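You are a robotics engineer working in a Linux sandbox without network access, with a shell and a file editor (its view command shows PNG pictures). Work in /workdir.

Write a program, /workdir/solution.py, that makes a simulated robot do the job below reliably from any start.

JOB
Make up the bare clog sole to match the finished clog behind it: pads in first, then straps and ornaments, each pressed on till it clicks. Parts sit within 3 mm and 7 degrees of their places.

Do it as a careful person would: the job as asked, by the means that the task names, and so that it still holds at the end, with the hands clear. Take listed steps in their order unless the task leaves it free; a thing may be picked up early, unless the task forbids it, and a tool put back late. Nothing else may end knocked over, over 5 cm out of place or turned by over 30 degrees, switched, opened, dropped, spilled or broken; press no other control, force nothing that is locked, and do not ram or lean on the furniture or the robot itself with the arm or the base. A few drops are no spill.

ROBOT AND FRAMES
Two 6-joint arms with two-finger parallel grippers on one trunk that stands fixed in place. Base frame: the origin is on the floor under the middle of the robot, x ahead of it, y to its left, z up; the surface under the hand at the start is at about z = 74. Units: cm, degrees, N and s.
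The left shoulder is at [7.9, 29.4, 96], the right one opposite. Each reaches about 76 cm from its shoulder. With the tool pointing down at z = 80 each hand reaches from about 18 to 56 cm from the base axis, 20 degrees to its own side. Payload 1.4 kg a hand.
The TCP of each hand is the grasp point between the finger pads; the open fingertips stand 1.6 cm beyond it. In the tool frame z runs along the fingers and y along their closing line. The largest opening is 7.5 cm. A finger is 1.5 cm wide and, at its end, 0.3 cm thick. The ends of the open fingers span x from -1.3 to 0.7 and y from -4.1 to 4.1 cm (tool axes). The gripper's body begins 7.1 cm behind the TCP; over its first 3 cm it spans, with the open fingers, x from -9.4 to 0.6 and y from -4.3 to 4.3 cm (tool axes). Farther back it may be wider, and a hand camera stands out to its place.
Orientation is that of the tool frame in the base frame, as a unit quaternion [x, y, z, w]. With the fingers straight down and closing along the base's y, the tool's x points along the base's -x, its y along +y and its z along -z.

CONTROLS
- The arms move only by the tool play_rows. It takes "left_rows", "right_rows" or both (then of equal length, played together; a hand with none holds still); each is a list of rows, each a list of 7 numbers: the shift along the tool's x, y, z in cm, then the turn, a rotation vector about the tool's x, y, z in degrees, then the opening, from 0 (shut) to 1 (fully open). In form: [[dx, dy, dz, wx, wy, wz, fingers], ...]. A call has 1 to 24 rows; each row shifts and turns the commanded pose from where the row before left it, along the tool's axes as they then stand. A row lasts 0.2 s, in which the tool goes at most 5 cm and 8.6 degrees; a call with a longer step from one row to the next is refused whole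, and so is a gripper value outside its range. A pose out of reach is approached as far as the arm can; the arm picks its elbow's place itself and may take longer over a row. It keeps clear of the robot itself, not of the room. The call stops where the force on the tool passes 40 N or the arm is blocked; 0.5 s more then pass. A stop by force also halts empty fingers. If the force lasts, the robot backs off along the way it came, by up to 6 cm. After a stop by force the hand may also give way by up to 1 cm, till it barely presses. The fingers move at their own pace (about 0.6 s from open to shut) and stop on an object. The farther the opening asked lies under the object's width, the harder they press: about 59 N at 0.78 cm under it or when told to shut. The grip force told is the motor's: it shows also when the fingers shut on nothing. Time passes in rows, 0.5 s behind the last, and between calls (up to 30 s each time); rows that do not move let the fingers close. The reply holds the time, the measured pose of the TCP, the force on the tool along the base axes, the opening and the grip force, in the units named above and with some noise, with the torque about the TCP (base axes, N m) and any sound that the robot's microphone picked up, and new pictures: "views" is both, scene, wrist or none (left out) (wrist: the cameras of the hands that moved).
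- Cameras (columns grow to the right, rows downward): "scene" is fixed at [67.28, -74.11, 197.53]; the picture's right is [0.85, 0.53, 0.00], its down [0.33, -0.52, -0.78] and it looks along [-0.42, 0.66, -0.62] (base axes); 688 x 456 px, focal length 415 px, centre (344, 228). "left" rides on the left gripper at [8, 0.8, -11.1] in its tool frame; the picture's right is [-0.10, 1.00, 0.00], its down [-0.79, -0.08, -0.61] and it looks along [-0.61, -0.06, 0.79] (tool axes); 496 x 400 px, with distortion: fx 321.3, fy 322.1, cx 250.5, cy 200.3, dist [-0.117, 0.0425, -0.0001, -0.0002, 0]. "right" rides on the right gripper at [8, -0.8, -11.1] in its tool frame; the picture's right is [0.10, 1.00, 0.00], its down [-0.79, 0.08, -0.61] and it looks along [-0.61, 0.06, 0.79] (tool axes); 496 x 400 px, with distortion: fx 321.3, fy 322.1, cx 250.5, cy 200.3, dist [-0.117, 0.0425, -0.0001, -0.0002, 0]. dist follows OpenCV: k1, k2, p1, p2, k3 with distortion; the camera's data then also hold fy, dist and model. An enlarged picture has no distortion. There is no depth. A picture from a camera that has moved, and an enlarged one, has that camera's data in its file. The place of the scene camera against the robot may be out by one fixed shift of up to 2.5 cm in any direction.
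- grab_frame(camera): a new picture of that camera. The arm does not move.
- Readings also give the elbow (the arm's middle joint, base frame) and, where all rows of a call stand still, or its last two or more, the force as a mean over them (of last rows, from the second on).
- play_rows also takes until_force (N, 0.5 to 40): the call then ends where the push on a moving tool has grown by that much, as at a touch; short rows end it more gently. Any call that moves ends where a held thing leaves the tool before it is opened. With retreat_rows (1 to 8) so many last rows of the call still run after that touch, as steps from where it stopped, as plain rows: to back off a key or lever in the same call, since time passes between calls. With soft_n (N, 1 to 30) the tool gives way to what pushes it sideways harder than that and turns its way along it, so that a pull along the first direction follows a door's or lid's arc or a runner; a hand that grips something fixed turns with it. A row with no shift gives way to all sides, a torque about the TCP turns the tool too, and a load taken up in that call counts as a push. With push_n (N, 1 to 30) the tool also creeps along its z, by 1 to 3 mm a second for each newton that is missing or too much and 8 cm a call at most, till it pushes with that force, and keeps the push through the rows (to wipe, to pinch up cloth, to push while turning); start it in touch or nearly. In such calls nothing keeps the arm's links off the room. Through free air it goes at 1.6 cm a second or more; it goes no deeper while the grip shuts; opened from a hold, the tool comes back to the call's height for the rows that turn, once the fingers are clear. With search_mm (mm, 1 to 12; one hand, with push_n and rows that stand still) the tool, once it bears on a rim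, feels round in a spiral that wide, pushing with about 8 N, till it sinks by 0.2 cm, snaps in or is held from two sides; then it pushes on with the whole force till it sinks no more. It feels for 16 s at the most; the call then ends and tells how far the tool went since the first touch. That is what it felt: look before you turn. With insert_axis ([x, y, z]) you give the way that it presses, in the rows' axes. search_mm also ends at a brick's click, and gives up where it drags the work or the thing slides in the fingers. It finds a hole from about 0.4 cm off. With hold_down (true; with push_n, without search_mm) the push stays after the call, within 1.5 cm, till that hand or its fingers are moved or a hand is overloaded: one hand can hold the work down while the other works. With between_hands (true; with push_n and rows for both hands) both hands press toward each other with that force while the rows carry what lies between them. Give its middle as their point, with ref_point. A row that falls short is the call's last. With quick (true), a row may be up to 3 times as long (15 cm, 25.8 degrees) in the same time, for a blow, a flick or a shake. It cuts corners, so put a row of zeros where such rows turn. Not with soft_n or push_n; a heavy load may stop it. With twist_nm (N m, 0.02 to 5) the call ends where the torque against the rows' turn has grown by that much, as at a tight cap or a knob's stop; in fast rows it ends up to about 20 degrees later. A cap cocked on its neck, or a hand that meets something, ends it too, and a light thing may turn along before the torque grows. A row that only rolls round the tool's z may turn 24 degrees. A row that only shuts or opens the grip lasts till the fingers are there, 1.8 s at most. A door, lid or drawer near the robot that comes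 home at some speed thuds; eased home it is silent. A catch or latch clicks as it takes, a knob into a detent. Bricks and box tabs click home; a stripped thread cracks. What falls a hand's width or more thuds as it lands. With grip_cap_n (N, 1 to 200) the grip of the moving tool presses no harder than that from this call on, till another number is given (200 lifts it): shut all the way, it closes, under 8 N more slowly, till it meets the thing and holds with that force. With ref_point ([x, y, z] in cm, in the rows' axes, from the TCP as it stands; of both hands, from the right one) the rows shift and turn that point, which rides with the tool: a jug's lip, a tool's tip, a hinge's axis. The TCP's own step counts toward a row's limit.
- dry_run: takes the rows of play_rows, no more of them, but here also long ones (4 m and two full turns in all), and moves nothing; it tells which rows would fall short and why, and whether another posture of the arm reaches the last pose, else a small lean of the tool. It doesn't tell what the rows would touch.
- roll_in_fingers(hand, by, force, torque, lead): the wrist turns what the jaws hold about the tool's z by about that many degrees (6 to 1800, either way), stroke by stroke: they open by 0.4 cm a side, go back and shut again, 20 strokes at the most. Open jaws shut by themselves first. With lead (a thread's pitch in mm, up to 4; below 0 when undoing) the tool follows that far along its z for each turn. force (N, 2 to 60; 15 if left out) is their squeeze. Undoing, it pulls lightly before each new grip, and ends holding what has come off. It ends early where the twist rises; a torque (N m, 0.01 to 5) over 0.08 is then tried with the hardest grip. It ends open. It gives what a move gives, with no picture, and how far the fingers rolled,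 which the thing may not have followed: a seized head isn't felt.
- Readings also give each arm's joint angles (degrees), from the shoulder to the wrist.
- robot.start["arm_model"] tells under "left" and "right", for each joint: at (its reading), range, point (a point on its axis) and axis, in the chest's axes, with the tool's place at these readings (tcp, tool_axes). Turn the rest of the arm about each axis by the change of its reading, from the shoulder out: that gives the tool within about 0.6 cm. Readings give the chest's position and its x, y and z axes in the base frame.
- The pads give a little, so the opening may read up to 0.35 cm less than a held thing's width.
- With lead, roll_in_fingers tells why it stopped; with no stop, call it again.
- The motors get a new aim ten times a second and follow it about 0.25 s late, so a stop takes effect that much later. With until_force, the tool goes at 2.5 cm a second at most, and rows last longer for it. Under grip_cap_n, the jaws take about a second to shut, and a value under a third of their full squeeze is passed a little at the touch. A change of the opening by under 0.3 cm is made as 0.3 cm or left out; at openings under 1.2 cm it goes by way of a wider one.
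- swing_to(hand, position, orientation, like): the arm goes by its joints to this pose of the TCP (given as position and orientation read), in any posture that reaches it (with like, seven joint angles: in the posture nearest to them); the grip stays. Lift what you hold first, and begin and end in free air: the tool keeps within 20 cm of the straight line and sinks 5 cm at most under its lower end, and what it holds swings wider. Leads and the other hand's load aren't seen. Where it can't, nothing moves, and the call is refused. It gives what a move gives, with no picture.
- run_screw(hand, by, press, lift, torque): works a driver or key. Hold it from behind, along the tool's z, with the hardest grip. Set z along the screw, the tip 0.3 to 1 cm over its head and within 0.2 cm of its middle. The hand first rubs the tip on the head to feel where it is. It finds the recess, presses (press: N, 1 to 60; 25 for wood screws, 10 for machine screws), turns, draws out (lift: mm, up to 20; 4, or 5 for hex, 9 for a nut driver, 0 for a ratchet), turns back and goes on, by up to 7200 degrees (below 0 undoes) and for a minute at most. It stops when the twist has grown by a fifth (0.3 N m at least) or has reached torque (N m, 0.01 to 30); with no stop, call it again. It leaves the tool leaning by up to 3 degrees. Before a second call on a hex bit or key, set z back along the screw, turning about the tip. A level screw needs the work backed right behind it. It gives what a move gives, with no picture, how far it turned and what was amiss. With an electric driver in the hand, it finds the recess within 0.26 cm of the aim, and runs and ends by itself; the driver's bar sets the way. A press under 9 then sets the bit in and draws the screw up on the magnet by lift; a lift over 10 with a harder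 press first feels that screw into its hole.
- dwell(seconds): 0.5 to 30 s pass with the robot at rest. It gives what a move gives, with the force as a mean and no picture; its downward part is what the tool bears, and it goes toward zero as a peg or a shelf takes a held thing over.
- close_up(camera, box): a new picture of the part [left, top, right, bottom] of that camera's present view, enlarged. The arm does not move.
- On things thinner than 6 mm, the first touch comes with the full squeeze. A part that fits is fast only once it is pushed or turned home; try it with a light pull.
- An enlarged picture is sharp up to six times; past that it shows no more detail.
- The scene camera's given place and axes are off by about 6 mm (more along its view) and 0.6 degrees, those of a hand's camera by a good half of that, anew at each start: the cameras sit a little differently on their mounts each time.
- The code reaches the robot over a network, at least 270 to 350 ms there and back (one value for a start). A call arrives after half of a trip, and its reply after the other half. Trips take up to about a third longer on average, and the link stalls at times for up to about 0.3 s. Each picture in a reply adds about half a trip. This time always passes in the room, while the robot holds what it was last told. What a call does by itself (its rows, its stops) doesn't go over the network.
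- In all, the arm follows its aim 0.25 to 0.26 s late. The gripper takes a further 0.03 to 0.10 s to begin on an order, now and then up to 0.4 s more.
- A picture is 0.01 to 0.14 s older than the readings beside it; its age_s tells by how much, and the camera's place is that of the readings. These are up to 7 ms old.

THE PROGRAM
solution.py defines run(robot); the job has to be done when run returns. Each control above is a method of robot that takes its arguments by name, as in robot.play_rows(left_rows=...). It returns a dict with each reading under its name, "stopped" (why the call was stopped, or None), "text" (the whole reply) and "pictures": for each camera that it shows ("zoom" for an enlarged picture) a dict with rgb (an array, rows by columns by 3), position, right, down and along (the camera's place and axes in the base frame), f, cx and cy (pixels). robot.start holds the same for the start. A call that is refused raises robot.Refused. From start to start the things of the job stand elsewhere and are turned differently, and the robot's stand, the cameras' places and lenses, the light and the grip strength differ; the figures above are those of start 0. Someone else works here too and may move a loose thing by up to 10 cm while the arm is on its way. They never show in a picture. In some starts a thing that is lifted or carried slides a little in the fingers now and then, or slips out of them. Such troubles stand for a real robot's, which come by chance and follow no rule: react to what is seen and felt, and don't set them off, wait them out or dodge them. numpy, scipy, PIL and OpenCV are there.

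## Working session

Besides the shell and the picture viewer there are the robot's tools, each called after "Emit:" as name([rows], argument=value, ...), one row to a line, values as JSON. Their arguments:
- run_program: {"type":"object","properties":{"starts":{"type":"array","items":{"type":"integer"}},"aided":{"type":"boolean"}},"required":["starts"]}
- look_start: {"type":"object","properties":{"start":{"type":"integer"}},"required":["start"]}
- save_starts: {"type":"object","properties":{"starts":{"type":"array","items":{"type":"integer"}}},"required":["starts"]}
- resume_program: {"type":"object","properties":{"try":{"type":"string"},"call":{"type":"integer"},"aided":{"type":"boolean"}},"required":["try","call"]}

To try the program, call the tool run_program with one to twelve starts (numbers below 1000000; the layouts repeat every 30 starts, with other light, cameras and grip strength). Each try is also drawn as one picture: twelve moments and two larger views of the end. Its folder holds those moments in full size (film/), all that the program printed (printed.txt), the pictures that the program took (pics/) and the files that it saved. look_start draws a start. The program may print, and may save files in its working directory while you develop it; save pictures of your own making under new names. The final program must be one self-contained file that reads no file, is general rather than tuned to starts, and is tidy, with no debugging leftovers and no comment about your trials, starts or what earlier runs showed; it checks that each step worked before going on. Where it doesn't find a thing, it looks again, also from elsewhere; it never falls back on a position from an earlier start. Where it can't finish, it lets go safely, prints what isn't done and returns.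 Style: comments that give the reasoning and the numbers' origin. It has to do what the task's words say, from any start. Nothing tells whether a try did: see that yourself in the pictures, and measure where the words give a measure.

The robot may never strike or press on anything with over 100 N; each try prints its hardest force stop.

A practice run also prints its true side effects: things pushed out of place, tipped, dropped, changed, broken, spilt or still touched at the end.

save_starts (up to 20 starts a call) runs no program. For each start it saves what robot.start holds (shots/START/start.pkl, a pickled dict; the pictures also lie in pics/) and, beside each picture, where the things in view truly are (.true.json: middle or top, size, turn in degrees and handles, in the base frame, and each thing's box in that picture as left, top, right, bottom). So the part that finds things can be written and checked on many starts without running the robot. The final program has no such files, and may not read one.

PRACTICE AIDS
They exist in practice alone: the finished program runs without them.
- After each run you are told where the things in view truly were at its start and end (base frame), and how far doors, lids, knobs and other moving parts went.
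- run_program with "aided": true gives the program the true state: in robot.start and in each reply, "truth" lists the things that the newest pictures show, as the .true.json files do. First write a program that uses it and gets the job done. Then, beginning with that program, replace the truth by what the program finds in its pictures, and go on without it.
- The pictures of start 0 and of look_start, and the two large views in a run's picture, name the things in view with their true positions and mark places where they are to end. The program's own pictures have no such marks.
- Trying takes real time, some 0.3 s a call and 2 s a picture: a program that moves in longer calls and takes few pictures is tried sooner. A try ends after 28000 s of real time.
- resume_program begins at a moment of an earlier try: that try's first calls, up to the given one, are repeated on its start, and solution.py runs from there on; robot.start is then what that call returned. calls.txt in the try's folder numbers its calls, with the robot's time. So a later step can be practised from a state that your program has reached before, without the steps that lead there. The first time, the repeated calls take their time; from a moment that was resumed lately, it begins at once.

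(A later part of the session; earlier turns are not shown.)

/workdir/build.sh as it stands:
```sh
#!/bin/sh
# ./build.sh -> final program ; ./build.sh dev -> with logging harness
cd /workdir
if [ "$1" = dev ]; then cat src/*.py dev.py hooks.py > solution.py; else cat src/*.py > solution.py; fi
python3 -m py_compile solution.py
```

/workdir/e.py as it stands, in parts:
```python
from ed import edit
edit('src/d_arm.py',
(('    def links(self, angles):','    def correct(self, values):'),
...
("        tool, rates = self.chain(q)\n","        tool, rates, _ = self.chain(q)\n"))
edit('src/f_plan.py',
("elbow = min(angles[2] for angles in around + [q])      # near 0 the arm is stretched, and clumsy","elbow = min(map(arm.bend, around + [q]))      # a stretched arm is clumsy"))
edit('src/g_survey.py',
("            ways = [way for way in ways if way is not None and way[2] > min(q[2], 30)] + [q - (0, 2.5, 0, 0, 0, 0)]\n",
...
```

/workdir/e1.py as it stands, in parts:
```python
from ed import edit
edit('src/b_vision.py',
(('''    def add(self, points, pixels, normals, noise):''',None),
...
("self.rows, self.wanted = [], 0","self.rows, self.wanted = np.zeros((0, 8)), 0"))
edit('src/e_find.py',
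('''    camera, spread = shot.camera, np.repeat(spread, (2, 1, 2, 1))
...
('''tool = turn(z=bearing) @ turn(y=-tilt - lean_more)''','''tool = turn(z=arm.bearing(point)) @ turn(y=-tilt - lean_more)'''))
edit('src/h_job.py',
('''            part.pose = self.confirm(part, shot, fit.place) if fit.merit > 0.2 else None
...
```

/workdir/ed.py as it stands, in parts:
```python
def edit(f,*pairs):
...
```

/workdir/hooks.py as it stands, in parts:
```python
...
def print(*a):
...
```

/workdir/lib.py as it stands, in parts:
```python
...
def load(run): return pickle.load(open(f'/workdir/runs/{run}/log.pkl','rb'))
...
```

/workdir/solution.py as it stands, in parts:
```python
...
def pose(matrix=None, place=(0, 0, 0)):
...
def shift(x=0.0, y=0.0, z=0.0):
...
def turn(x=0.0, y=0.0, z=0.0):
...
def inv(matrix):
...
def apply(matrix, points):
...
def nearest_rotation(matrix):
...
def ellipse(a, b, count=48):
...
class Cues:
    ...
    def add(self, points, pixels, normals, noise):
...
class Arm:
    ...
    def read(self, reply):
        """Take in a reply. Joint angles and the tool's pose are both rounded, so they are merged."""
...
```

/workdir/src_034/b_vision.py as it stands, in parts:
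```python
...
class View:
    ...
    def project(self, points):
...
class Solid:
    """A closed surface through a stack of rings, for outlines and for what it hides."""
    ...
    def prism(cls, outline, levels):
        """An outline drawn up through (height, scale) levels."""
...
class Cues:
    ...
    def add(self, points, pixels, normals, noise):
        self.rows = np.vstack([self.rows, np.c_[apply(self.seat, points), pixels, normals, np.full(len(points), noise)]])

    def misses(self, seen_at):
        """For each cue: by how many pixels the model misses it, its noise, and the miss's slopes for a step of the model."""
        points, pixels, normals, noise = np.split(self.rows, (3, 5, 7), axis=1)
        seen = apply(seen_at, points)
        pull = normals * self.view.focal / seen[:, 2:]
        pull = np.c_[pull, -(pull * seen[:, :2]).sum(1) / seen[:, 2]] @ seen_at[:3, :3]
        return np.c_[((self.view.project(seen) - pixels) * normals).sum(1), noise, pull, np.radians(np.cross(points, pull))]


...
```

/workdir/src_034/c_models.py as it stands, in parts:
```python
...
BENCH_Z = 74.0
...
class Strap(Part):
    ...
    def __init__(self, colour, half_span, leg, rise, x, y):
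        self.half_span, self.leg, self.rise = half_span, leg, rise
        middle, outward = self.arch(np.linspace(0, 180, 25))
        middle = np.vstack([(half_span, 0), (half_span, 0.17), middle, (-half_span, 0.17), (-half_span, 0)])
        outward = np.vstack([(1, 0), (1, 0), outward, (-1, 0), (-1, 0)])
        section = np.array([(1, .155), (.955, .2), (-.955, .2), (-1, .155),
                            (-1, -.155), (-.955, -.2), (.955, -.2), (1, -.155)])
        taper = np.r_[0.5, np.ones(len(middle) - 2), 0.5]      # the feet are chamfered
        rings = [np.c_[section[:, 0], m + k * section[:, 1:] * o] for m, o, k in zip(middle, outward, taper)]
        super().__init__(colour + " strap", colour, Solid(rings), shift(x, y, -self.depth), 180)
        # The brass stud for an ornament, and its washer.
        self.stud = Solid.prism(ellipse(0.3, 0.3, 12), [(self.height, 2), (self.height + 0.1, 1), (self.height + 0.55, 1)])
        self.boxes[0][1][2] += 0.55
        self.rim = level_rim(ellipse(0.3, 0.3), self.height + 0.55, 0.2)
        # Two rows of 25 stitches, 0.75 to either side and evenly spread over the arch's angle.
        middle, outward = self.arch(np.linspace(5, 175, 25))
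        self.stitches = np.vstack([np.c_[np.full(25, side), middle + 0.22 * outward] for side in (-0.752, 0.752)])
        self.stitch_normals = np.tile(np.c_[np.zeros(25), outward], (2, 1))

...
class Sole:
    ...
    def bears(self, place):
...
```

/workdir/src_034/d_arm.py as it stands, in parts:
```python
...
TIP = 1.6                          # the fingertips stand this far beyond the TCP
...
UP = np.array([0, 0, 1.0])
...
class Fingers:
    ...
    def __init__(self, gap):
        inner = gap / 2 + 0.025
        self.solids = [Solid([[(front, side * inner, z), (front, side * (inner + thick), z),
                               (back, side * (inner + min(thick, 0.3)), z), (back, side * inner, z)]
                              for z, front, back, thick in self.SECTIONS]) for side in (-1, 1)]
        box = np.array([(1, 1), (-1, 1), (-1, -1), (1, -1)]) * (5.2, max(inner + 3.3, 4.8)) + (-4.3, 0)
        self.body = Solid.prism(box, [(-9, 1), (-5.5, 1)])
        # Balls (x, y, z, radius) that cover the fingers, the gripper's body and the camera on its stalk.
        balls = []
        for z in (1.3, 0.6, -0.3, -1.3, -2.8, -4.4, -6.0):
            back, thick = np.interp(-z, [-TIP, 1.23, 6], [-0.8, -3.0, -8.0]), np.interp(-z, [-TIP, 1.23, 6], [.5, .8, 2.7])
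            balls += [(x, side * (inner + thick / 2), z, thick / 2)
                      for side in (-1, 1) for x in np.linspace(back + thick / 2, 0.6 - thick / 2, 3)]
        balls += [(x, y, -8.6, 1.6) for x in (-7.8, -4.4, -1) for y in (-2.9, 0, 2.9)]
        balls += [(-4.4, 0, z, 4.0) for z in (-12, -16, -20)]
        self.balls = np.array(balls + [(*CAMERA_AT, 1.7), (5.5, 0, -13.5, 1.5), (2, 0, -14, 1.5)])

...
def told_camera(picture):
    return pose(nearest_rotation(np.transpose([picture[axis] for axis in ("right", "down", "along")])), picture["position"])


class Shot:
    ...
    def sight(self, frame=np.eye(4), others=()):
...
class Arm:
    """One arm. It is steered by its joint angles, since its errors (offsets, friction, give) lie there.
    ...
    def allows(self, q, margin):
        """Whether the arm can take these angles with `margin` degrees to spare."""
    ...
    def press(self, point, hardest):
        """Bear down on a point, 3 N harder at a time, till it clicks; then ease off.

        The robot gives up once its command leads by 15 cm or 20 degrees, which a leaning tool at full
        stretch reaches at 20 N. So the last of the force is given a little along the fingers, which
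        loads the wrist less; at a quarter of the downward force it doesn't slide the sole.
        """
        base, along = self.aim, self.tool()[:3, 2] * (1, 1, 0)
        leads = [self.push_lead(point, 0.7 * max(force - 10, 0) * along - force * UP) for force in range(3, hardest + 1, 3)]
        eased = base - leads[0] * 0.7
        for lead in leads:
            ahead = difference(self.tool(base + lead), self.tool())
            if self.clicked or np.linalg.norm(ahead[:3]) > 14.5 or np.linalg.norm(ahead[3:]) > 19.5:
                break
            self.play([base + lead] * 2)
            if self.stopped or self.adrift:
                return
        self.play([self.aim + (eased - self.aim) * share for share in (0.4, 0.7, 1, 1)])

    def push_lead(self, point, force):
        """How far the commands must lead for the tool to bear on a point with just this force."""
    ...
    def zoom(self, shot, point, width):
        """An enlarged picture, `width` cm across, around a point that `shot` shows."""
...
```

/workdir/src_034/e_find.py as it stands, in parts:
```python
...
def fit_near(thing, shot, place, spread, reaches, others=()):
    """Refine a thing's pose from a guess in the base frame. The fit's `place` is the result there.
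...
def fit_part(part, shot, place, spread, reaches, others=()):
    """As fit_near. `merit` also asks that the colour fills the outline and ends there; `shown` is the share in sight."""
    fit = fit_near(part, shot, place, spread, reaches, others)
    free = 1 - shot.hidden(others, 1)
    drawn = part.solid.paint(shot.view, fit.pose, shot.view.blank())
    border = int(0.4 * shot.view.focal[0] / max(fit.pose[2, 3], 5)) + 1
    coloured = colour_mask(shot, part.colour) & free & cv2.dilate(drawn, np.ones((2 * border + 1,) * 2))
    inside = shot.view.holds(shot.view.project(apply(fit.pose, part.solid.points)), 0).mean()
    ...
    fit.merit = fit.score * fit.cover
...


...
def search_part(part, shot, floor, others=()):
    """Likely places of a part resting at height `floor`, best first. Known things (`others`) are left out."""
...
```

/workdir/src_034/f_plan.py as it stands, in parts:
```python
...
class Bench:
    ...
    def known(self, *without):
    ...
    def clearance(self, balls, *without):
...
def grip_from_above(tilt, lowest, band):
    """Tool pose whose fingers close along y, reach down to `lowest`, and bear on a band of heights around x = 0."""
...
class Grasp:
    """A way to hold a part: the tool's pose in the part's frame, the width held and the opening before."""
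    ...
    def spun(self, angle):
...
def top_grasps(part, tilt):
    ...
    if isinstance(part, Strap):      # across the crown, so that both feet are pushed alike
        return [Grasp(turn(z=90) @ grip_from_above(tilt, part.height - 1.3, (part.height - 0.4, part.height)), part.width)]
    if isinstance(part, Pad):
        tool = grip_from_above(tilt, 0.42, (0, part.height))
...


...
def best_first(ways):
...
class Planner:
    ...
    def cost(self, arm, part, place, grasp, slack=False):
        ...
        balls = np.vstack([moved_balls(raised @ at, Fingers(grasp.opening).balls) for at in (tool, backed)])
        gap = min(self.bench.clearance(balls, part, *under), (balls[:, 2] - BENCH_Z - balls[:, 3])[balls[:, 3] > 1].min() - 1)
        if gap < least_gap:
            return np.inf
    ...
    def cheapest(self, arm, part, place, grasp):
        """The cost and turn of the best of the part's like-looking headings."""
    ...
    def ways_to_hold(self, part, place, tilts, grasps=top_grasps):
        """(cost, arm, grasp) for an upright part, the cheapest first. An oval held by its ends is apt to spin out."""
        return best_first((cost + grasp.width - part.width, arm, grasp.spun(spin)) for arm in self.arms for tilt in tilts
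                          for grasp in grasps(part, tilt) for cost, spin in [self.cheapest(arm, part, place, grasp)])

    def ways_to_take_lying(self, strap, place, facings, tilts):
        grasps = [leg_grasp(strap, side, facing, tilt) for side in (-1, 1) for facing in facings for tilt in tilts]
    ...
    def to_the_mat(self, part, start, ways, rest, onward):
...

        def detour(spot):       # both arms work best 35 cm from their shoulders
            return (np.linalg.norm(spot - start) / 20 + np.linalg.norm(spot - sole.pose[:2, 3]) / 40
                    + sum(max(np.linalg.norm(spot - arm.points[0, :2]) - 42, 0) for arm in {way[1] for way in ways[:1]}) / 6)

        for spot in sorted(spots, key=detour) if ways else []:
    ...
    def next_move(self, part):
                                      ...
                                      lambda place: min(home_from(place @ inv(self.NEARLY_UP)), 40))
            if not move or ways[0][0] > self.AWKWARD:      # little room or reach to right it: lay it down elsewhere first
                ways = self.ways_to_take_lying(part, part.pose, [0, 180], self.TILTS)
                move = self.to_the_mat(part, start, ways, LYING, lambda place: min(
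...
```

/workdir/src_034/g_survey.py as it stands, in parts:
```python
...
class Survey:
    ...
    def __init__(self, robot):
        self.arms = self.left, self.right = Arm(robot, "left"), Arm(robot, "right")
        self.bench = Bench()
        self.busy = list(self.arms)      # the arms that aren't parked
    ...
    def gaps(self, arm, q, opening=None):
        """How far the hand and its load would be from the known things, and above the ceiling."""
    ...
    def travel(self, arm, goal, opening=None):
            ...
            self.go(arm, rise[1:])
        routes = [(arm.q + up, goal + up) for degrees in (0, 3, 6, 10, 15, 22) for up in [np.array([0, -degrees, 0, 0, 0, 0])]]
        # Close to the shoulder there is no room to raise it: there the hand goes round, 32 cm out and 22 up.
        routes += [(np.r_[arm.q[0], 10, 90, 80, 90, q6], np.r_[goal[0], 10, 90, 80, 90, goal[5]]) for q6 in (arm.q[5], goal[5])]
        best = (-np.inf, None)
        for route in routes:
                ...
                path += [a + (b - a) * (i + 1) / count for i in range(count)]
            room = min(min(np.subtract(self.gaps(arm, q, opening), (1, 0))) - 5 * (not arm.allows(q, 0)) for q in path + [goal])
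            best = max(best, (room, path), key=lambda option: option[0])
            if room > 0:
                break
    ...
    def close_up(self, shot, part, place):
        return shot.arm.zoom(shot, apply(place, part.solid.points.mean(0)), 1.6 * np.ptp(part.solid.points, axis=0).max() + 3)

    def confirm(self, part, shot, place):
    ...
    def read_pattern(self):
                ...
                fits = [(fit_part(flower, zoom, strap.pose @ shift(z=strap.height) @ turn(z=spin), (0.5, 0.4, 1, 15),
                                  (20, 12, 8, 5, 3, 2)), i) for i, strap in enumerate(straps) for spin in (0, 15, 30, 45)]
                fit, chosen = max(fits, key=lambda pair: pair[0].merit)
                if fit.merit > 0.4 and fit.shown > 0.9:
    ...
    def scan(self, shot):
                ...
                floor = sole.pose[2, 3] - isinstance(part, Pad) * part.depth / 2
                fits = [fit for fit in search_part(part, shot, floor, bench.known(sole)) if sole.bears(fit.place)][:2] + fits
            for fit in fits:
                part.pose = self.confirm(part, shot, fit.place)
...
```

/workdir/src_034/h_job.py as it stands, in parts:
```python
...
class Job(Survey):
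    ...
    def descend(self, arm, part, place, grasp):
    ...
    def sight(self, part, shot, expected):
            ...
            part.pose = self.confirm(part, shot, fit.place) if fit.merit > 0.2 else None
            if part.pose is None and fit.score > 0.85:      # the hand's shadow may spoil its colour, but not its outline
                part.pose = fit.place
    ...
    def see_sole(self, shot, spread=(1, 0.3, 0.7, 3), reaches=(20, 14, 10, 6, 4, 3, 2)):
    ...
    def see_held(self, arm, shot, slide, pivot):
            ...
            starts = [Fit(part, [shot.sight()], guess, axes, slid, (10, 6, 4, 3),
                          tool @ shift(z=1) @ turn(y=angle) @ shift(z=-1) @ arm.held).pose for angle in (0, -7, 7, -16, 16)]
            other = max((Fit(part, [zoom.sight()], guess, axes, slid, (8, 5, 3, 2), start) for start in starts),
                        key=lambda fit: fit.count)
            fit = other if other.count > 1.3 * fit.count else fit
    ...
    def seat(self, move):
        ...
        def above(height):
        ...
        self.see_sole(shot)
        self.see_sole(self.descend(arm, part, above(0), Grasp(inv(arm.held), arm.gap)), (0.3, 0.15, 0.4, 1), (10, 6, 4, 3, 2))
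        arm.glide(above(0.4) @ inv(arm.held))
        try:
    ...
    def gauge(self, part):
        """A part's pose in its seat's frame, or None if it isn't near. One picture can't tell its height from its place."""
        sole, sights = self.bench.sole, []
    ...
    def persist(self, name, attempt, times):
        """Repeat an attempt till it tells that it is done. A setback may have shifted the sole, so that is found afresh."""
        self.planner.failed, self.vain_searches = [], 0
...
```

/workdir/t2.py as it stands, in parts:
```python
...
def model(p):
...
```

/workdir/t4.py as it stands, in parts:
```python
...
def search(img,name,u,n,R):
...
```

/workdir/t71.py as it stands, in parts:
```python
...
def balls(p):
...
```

```bash
cd /workdir && python3 - <<'E'
import pickle, numpy as np
R=pickle.load(open('runs/035_start134/replies.pkl','rb'))
for i in range(317,326):
    print(i,R[i][0],R[i][2].get('left_joint angles'),R[i][2].get('left_position'))
print(R[0][2]['arm_model']['left']['range'])
E
grep -A3 "calib" runs/035_start134/log.txt | cut -c1-220; cat t62.py | head -20; cat replay.py | head -40
```

```text
317 close_up None None
318 play_rows [50.0, 28.8, 0.0, 88.2, 60.3, 82.8, -67.6] [32.36, 1.59, 88.9]
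319 play_rows [28.0, 61.3, 0.0, 29.1, 77.1, 93.8, 26.4] [50.69, 5.29, 90.11]
320 play_rows [28.0, 61.3, 0.0, 29.1, 77.1, 93.8, 26.4] [50.68, 5.3, 90.09]
321 close_up None None
322 play_rows [28.2, 73.2, 0.0, 17.4, 83.4, 94.0, 26.7] [50.06, 5.43, 85.0]
323 play_rows [28.2, 73.1, 0.0, 17.4, 83.4, 94.0, 26.7] [50.09, 5.45, 85.03]
324 play_rows [28.3, 68.0, 0.0, 20.6, 81.6, 94.1, 26.8] [50.6, 5.12, 88.08]
325 play_rows [19.3, 33.3, 0.0, 67.9, 70.7, 90.8, 2.3] [44.45, 16.6, 94.79]
[[-148.0, 173.0], [-88.0, 118.0], [0.0, 0.0], [2.0, 175.0], [-88.0, 88.0], [2.0, 178.0], [-118.0, 118.0]]
[38 83s] calib miss 0.16 n 14 scores [1.0, 1.0, 1.0, 1.0, 1.0, 0.99, 1.0, 0.99, 0.98, 0.98, 0.97, 1.0, 1.0, 1.0] fing [0.92, 0.95] vs truth [0.45 0.06 0.  ] yaw -93.0/-93.0 tilt 0
[38 83s]     left [-0.58  0.16  0.49 -0.2  -0.36 -2.31] [ 0.39 -0.4   0.33] [-0.05 -0.12 -0.18 -0.48  0.17  0.33]
[38 83s]     right [-0.43  0.6  -0.29  2.97  0.41  0.77] [ 1.23  0.09 -0.05] [-0.16 -0.04 -1.04 -0.13  0.13  0.04]
[44 99s] PATTERN [68.23 15.79 81.43] -92.5 [('bra', 'blu', 0.0), ('bra', 'yel', 0.0), ('flo', 'red', -30.0)]
import pickle,sys,numpy as np
np.set_printoptions(suppress=True,linewidth=200,precision=2)
R=pickle.load(open('runs/%s/replies.pkl'%sys.argv[1],'rb'))
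for i in range(int(sys.argv[2]),int(sys.argv[3])+1):
    nm,kw,d=R[i]
    side='left' if 'left_rows' in kw or kw.get('camera')=='left' else 'right'
    rows=kw.get(side+'_rows')
    print(i,nm,d.get('time_s'),side,'rows',None if rows is None else len(rows), '' if rows is None else np.sum(rows,0)[:6], d.get(side+'_position'), d.get(side+'_joint angles'), d.get(side+'_wrist_force'))
"""python3 replay.py RUN  : run the current src offline on the recorded replies; import for DEV.fits / show()"""
exec(open('/workdir/lib.py').read())
for _f in('dev.py','hooks.py'): exec(compile(open('/workdir/'+_f).read(),_f,'exec'),globals())
class End(BaseException): pass
def dec(r): return {**r,'pictures':{k:{**p,'rgb':cv2.imdecode(p['rgb'],1)} for k,p in r['pictures'].items()}}
class Fake:
    class Refused(Exception): pass
    def __init__(s,run,upto): s.R=pickle.load(open(f'/workdir/runs/{run}/replies.pkl','rb')); s.start=dec(s.R[0][2]); s.i=0; s.upto=upto
    def __getattr__(s,name):
        def call(**kw):
            s.i+=1
            if s.i>=len(s.R) or s.i>s.upto: raise End
            if s.R[s.i][0]!=name: print('DIVERGED at',s.i,name,s.R[s.i][0]); raise End
            return dec(s.R[s.i][2])
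        return call
def replay(r,upto=1e9):
    DEV.replay=True
    try: run(Fake(r,upto))
    except End: pass
def show(calls,out='v/a.png',cols=3,scale=1,best=True):
    ims=[];labs=[]
    for n in calls:
        F=[f for f in DEV.fits if f[0]==n]
        if not F:
            ims.append(bgr(list(DEV.replies[n][2]['pictures'].values())[0]['rgb']));labs.append(n);continue
        im=bgr(F[0][2].view.rgb); by={}
        for f in F:
            k=id(f[1]) if best else id(f)
            if k not in by or f[3].count>=by[k][3].count*.9: by[k]=f
        for _,thing,shot,f,hid in by.values(): overlay(shot.view,thing,f.pose,hid,im)
        ims.append(im); labs.append('%d '%n+' '.join('%.2f'%f[3].score for f in by.values()))
    cv2.imwrite(out,mont(ims,cols,scale,labs))
if __name__=='__main__':
    calls=[int(c) for c in sys.argv[2:]]
    if calls:
        import io,contextlib
        with contextlib.redirect_stdout(io.StringIO()): replay(sys.argv[1],max(calls))
        show(calls)
    else: replay(sys.argv[1])
```

```bash
cd /workdir && ./build.sh && python3 - <<'E'
import ast,re,collections
src=open('solution.py').read()
t=ast.parse(src)
defs=set()
for n in ast.walk(t):
    if isinstance(n,(ast.FunctionDef,ast.ClassDef)): defs.add(n.name)
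    if isinstance(n,ast.Attribute) and isinstance(n.ctx,ast.Store): defs.add(n.attr)
    if isinstance(n,ast.Name) and isinstance(n.ctx,ast.Store): defs.add(n.id)
    if isinstance(n,ast.arg): defs.add(n.arg)
loads=collections.Counter()
for n in ast.walk(t):
    if isinstance(n,ast.Attribute) and isinstance(n.ctx,ast.Load): loads[n.attr]+=1
    if isinstance(n,ast.Name) and isinstance(n.ctx,ast.Load): loads[n.id]+=1
print('unused',[d for d in defs if not loads[d]])
# unused locals / args per function
for f in ast.walk(t):
    if isinstance(f,ast.FunctionDef):
        st={n.id for n in ast.walk(f) if isinstance(n,ast.Name) and isinstance(n.ctx,ast.Store)}|{a.arg for a in f.args.args}
        ld={n.id for n in ast.walk(f) if isinstance(n,ast.Name) and isinstance(n.ctx,ast.Load)}
        u=[x for x in st-ld if x not in('_','self','cls')]
        if u: print(f.name,u)
L=src.split('\n')
print(len(L),collections.Counter((len(l)//5)*5 for l in L if len(l)>=115))
for i,l in enumerate(L):
    if len(l)>120: print(i+1,len(l),l.strip()[:60])
print([l for l in L if re.search(r'start \d|trial|\btry\b \d|\brun \d|truth|pickle|open\(',l)])
E
```

```text
unused ['right', '_', 'run']
2048 Counter({115: 43, 120: 19, 125: 9})
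331 121 self.rows = np.vstack([self.rows, np.c_[apply(self.seat, poi
334 125 """For each cue: by how many pixels the model misses it, its
339 124 return np.c_[((self.view.project(seen) - pixels) * normals).
474 123 self.stud = Solid.prism(ellipse(0.3, 0.3, 12), [(self.height
636 123 back, thick = np.interp(-z, [-TIP, 1.23, 6], [-0.8, -3.0, -8
664 124 return pose(nearest_rotation(np.transpose([picture[axis] for
934 124 leads = [self.push_lead(point, 0.7 * max(force - 10, 0) * al
1054 121 """As fit_near. `merit` also asks that the colour fills the 
1206 123 return [Grasp(turn(z=90) @ grip_from_above(tilt, part.height
1271 126 gap = min(self.bench.clearance(balls, part, *under), (balls[
1287 121 return best_first((cost + grasp.width - part.width, arm, gra
1328 125 + sum(max(np.linalg.norm(spot - arm.points[0, :2]) - 42, 0) 
1399 122 if not move or ways[0][0] > self.AWKWARD:      # little room
1469 127 routes = [(arm.q + up, goal + up) for degrees in (0, 3, 6, 1
1471 128 routes += [(np.r_[arm.q[0], 10, 90, 80, 90, q6], np.r_[goal[
1479 128 room = min(min(np.subtract(self.gaps(arm, q, opening), (1, 0
1571 126 return shot.arm.zoom(shot, apply(place, part.solid.points.me
1611 122 (20, 12, 8, 5, 3, 2)), i) for i, strap in enumerate(straps) 
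1637 125 fits = [fit for fit in search_part(part, shot, floor, bench.
1714 121 if part.pose is None and fit.score > 0.85:      # the hand's
1746 124 tool @ shift(z=1) @ turn(y=angle) @ shift(z=-1) @ arm.held).
1909 126 self.see_sole(self.descend(arm, part, above(0), Grasp(inv(ar
1920 124 """A part's pose in its seat's frame, or None if it isn't ne
1994 124 """Repeat an attempt till it tells that it is done. A setbac
['        self.play([self.aim] * 5, opening)      # they take 0.6 s, and may start 0.4 s late']
```

```bash
cd /workdir && grep -n "\.left\b\|\.right\b" src/*.py hooks.py dev.py tp.py | head; python3 - <<'E'
from ed import edit
edit('src/b_vision.py',
 ('''        self.rows = np.vstack([self.rows, np.c_[apply(self.seat, points), pixels, normals, np.full(len(points), noise)]])
''','''        rows = np.c_[apply(self.seat, points), pixels, normals, np.full(len(points), noise)]
        self.rows = np.vstack([self.rows, rows])
'''),
 ('''"""For each cue: by how many pixels the model misses it, its noise, and the miss's slopes for a step of the model."""''',
  '''"""For each cue: by how many pixels the model misses it, its noise, and how a step of the model changes that."""'''),
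 ('''        return np.c_[((self.view.project(seen) - pixels) * normals).sum(1), noise, pull, np.radians(np.cross(points, pull))]
''','''        miss = ((self.view.project(seen) - pixels) * normals).sum(1)
        return np.c_[miss, noise, pull, np.radians(np.cross(points, pull))]
'''))
edit('src/c_models.py',
 ('''        self.stud = Solid.prism(ellipse(0.3, 0.3, 12), [(self.height, 2), (self.height + 0.1, 1), (self.height + 0.55, 1)])
''','''        self.stud = Solid.prism(ellipse(0.3, 0.3, 12),
                                [(self.height, 2), (self.height + 0.1, 1), (self.height + 0.55, 1)])
'''))
edit('src/d_arm.py',
 ('''            back, thick = np.interp(-z, [-TIP, 1.23, 6], [-0.8, -3.0, -8.0]), np.interp(-z, [-TIP, 1.23, 6], [.5, .8, 2.7])
''','''            back = np.interp(-z, [-TIP, 1.23, 6], [-0.8, -3.0, -8.0])
            thick = np.interp(-z, [-TIP, 1.23, 6], [0.5, 0.8, 2.7])
'''),
 ('''    return pose(nearest_rotation(np.transpose([picture[axis] for axis in ("right", "down", "along")])), picture["position"])
''','''    axes = np.transpose([picture[axis] for axis in ("right", "down", "along")])
    return pose(nearest_rotation(axes), picture["position"])
'''),
 ('''        leads = [self.push_lead(point, 0.7 * max(force - 10, 0) * along - force * UP) for force in range(3, hardest + 1, 3)]
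''','''        leads = [self.push_lead(point, 0.7 * max(force - 10, 0) * along - force * UP)
                 for force in range(3, hardest + 1, 3)]
'''))
edit('src/e_find.py',
 ('''"""As fit_near. `merit` also asks that the colour fills the outline and ends there; `shown` is the share in sight."""''',
  '''"""As fit_near. `merit` also asks that the colour just fills the outline; `shown` is the share in sight."""'''))
edit('src/f_plan.py',
 ('''        return [Grasp(turn(z=90) @ grip_from_above(tilt, part.height - 1.3, (part.height - 0.4, part.height)), part.width)]
''','''        tool = grip_from_above(tilt, part.height - 1.3, (part.height - 0.4, part.height))
        return [Grasp(turn(z=90) @ tool, part.width)]
'''),
 ('''        gap = min(self.bench.clearance(balls, part, *under), (balls[:, 2] - BENCH_Z - balls[:, 3])[balls[:, 3] > 1].min() - 1)
''','''        over_mat = (balls[:, 2] - BENCH_Z - balls[:, 3])[balls[:, 3] > 1].min()
        gap = min(self.bench.clearance(balls, part, *under), over_mat - 1)
'''),
 ('''        return best_first((cost + grasp.width - part.width, arm, grasp.spun(spin)) for arm in self.arms for tilt in tilts
                          for grasp in grasps(part, tilt) for cost, spin in [self.cheapest(arm, part, place, grasp)])
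''','''        return best_first((cost + grasp.width - part.width, arm, grasp.spun(spin))
                          for arm in self.arms for tilt in tilts for grasp in grasps(part, tilt)
                          for cost, spin in [self.cheapest(arm, part, place, grasp)])
'''),
 ('''        def detour(spot):       # both arms work best 35 cm from their shoulders
            return (np.linalg.norm(spot - start) / 20 + np.linalg.norm(spot - sole.pose[:2, 3]) / 40
                    + sum(max(np.linalg.norm(spot - arm.points[0, :2]) - 42, 0) for arm in {way[1] for way in ways[:1]}) / 6)
''','''        def detour(spot):       # beyond 42 cm from its shoulder an arm has to stretch
            stretch = max(np.linalg.norm(spot - ways[0][1].points[0, :2]) - 42, 0)
            return np.linalg.norm(spot - start) / 20 + np.linalg.norm(spot - sole.pose[:2, 3]) / 40 + stretch / 6
'''),
 ('''            if not move or ways[0][0] > self.AWKWARD:      # little room or reach to right it: lay it down elsewhere first
''','''            if not move or ways[0][0] > self.AWKWARD:      # little room or reach to right it: lay it elsewhere first
'''))
edit('src/g_survey.py',
 ('''        self.arms = self.left, self.right = Arm(robot, "left"), Arm(robot, "right")
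''','''        self.arms = Arm(robot, "left"), Arm(robot, "right")
'''),
 ('''        routes = [(arm.q + up, goal + up) for degrees in (0, 3, 6, 10, 15, 22) for up in [np.array([0, -degrees, 0, 0, 0, 0])]]
''','''        routes = [(arm.q - up, goal - up) for up in np.outer((0, 3, 6, 10, 15, 22), (0, 1, 0, 0, 0, 0))]
'''),
 ('''        routes += [(np.r_[arm.q[0], 10, 90, 80, 90, q6], np.r_[goal[0], 10, 90, 80, 90, goal[5]]) for q6 in (arm.q[5], goal[5])]
''','''        routes += [(np.r_[arm.q[0], 10, 90, 80, 90, roll], np.r_[goal[0], 10, 90, 80, 90, goal[5]])
                   for roll in (arm.q[5], goal[5])]
'''),
 ('''            room = min(min(np.subtract(self.gaps(arm, q, opening), (1, 0))) - 5 * (not arm.allows(q, 0)) for q in path + [goal])
''','''            room = min(min(np.subtract(self.gaps(arm, q, opening), (1, 0))) - 5 * (not arm.allows(q, 0))
                       for q in path + [goal])
'''),
 ('''        return shot.arm.zoom(shot, apply(place, part.solid.points.mean(0)), 1.6 * np.ptp(part.solid.points, axis=0).max() + 3)
''','''        points = part.solid.points
        return shot.arm.zoom(shot, apply(place, points.mean(0)), 1.6 * np.ptp(points, axis=0).max() + 3)
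'''),
 ('''                                  (20, 12, 8, 5, 3, 2)), i) for i, strap in enumerate(straps) for spin in (0, 15, 30, 45)]
''','''                                  (20, 12, 8, 5, 3, 2)), i)
                        for i, strap in enumerate(straps) for spin in (0, 15, 30, 45)]
'''),
 ('''                fits = [fit for fit in search_part(part, shot, floor, bench.known(sole)) if sole.bears(fit.place)][:2] + fits
''','''                higher = search_part(part, shot, floor, bench.known(sole))
                fits = [fit for fit in higher if sole.bears(fit.place)][:2] + fits
'''))
edit('src/h_job.py',
 ('''fit.score > 0.85:      # the hand's shadow may spoil its colour, but not its outline''','''fit.score > 0.85:      # the hand's shadow may spoil its colour, not its outline'''),
 ('''                          tool @ shift(z=1) @ turn(y=angle) @ shift(z=-1) @ arm.held).pose for angle in (0, -7, 7, -16, 16)]
''','''                          tool @ shift(z=1) @ turn(y=angle) @ shift(z=-1) @ arm.held).pose
                      for angle in (0, -7, 7, -16, 16)]
'''),
 ('''        self.see_sole(self.descend(arm, part, above(0), Grasp(inv(arm.held), arm.gap)), (0.3, 0.15, 0.4, 1), (10, 6, 4, 3, 2))
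''','''        shot = self.descend(arm, part, above(0), Grasp(inv(arm.held), arm.gap))
        self.see_sole(shot, (0.3, 0.15, 0.4, 1), (10, 6, 4, 3, 2))
'''),
 ('''"""A part's pose in its seat's frame, or None if it isn't near. One picture can't tell its height from its place."""''',
  '''"""A part's pose in its seat's frame, or None if it isn't near. It takes two views to tell height from place."""'''),
 ('''"""Repeat an attempt till it tells that it is done. A setback may have shifted the sole, so that is found afresh."""''',
  '''"""Repeat an attempt till it tells that it is done. A setback may shift the sole, so that is found afresh."""'''))
E
./build.sh && awk 'length>120' solution.py; grep -n "^# -----" -B3 solution.py | head -60
for r in 035_start136 035_start135; do python3 replay.py $r 2>&1 | tail -2 | cut -c1-150; done
```

```text
src/g_survey.py:13:        self.arms = self.left, self.right = Arm(robot, "left"), Arm(robot, "right")
15-    """A step didn't work out; the part is looked for afresh and tried again."""
16-
17-
18:# ----------------------------------------------------------------------------- geometry
--
116-    return np.c_[a * np.cos(angle), b * np.sin(angle)]
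117-
118-
119:# ----------------------------------------------------------------------------- pictures
--
375-            self.score = self.count / sum(cues.wanted for cues, _ in found)
376-
377-
378:# ----------------------------------------------------------------------------- the clog
--
581-        cues.hidden = others
582-
583-
584:# ----------------------------------------------------------------------------- the arms
--
998-    return shift(x, y, BENCH_Z + SOLE_HEIGHT) @ turn(z=yaw), np.linalg.norm(left[:, :3], axis=1).max()
999-
1000-
1001:# ----------------------------------------------------------------------------- finding things
--
1115-    return sorted((fit for fit in fits if fit and fit.merit > 0.35 and fit.shown > 0.6), key=lambda fit: -fit.merit)
1116-
1117-
1118:# ----------------------------------------------------------------------------- planning
--
1422-            if move:
1423-                return move
1424-        raise Setback("there is nowhere to put it down")
1425:# ----------------------------------------------------------------------------- getting about and looking
--
1684-            raise self.not_found("it")
1685-
1686-
1687:# ----------------------------------------------------------------------------- the job
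[720 1147s] PRINT The clog is made up.
[720 1147s] PRINT cpu 32
[742 1156s] PRINT The clog is made up.
[742 1156s] PRINT cpu 41
```

```bash
cd /workdir && printf '\n\n' >> src/f_plan.py && ./build.sh && cp -r src src_036 && cp solution.py solution_036.py && grep -n "^# -----.*getting" -B3 solution.py && tail -12 solution.py && md5sum solution.py
```

```text
1424-        raise Setback("there is nowhere to put it down")
1425-
1426-
1427:# ----------------------------------------------------------------------------- getting about and looking
        self.use(None)


def run(robot):
    job = Job(robot)
    for stage in (job.make_up_clog, job.put_down_all, job.park):
        try:
            stage()
        except (Setback, robot.Refused) as trouble:
            print(f"{trouble}.")
    left = [part.name for part in job.bench.parts if not part.done]
    print("Not done: " + ", ".join(left) + "." if left else "The clog is made up.")
50b770d0d2345a2afe8b2b143d6afd42  solution.py
```

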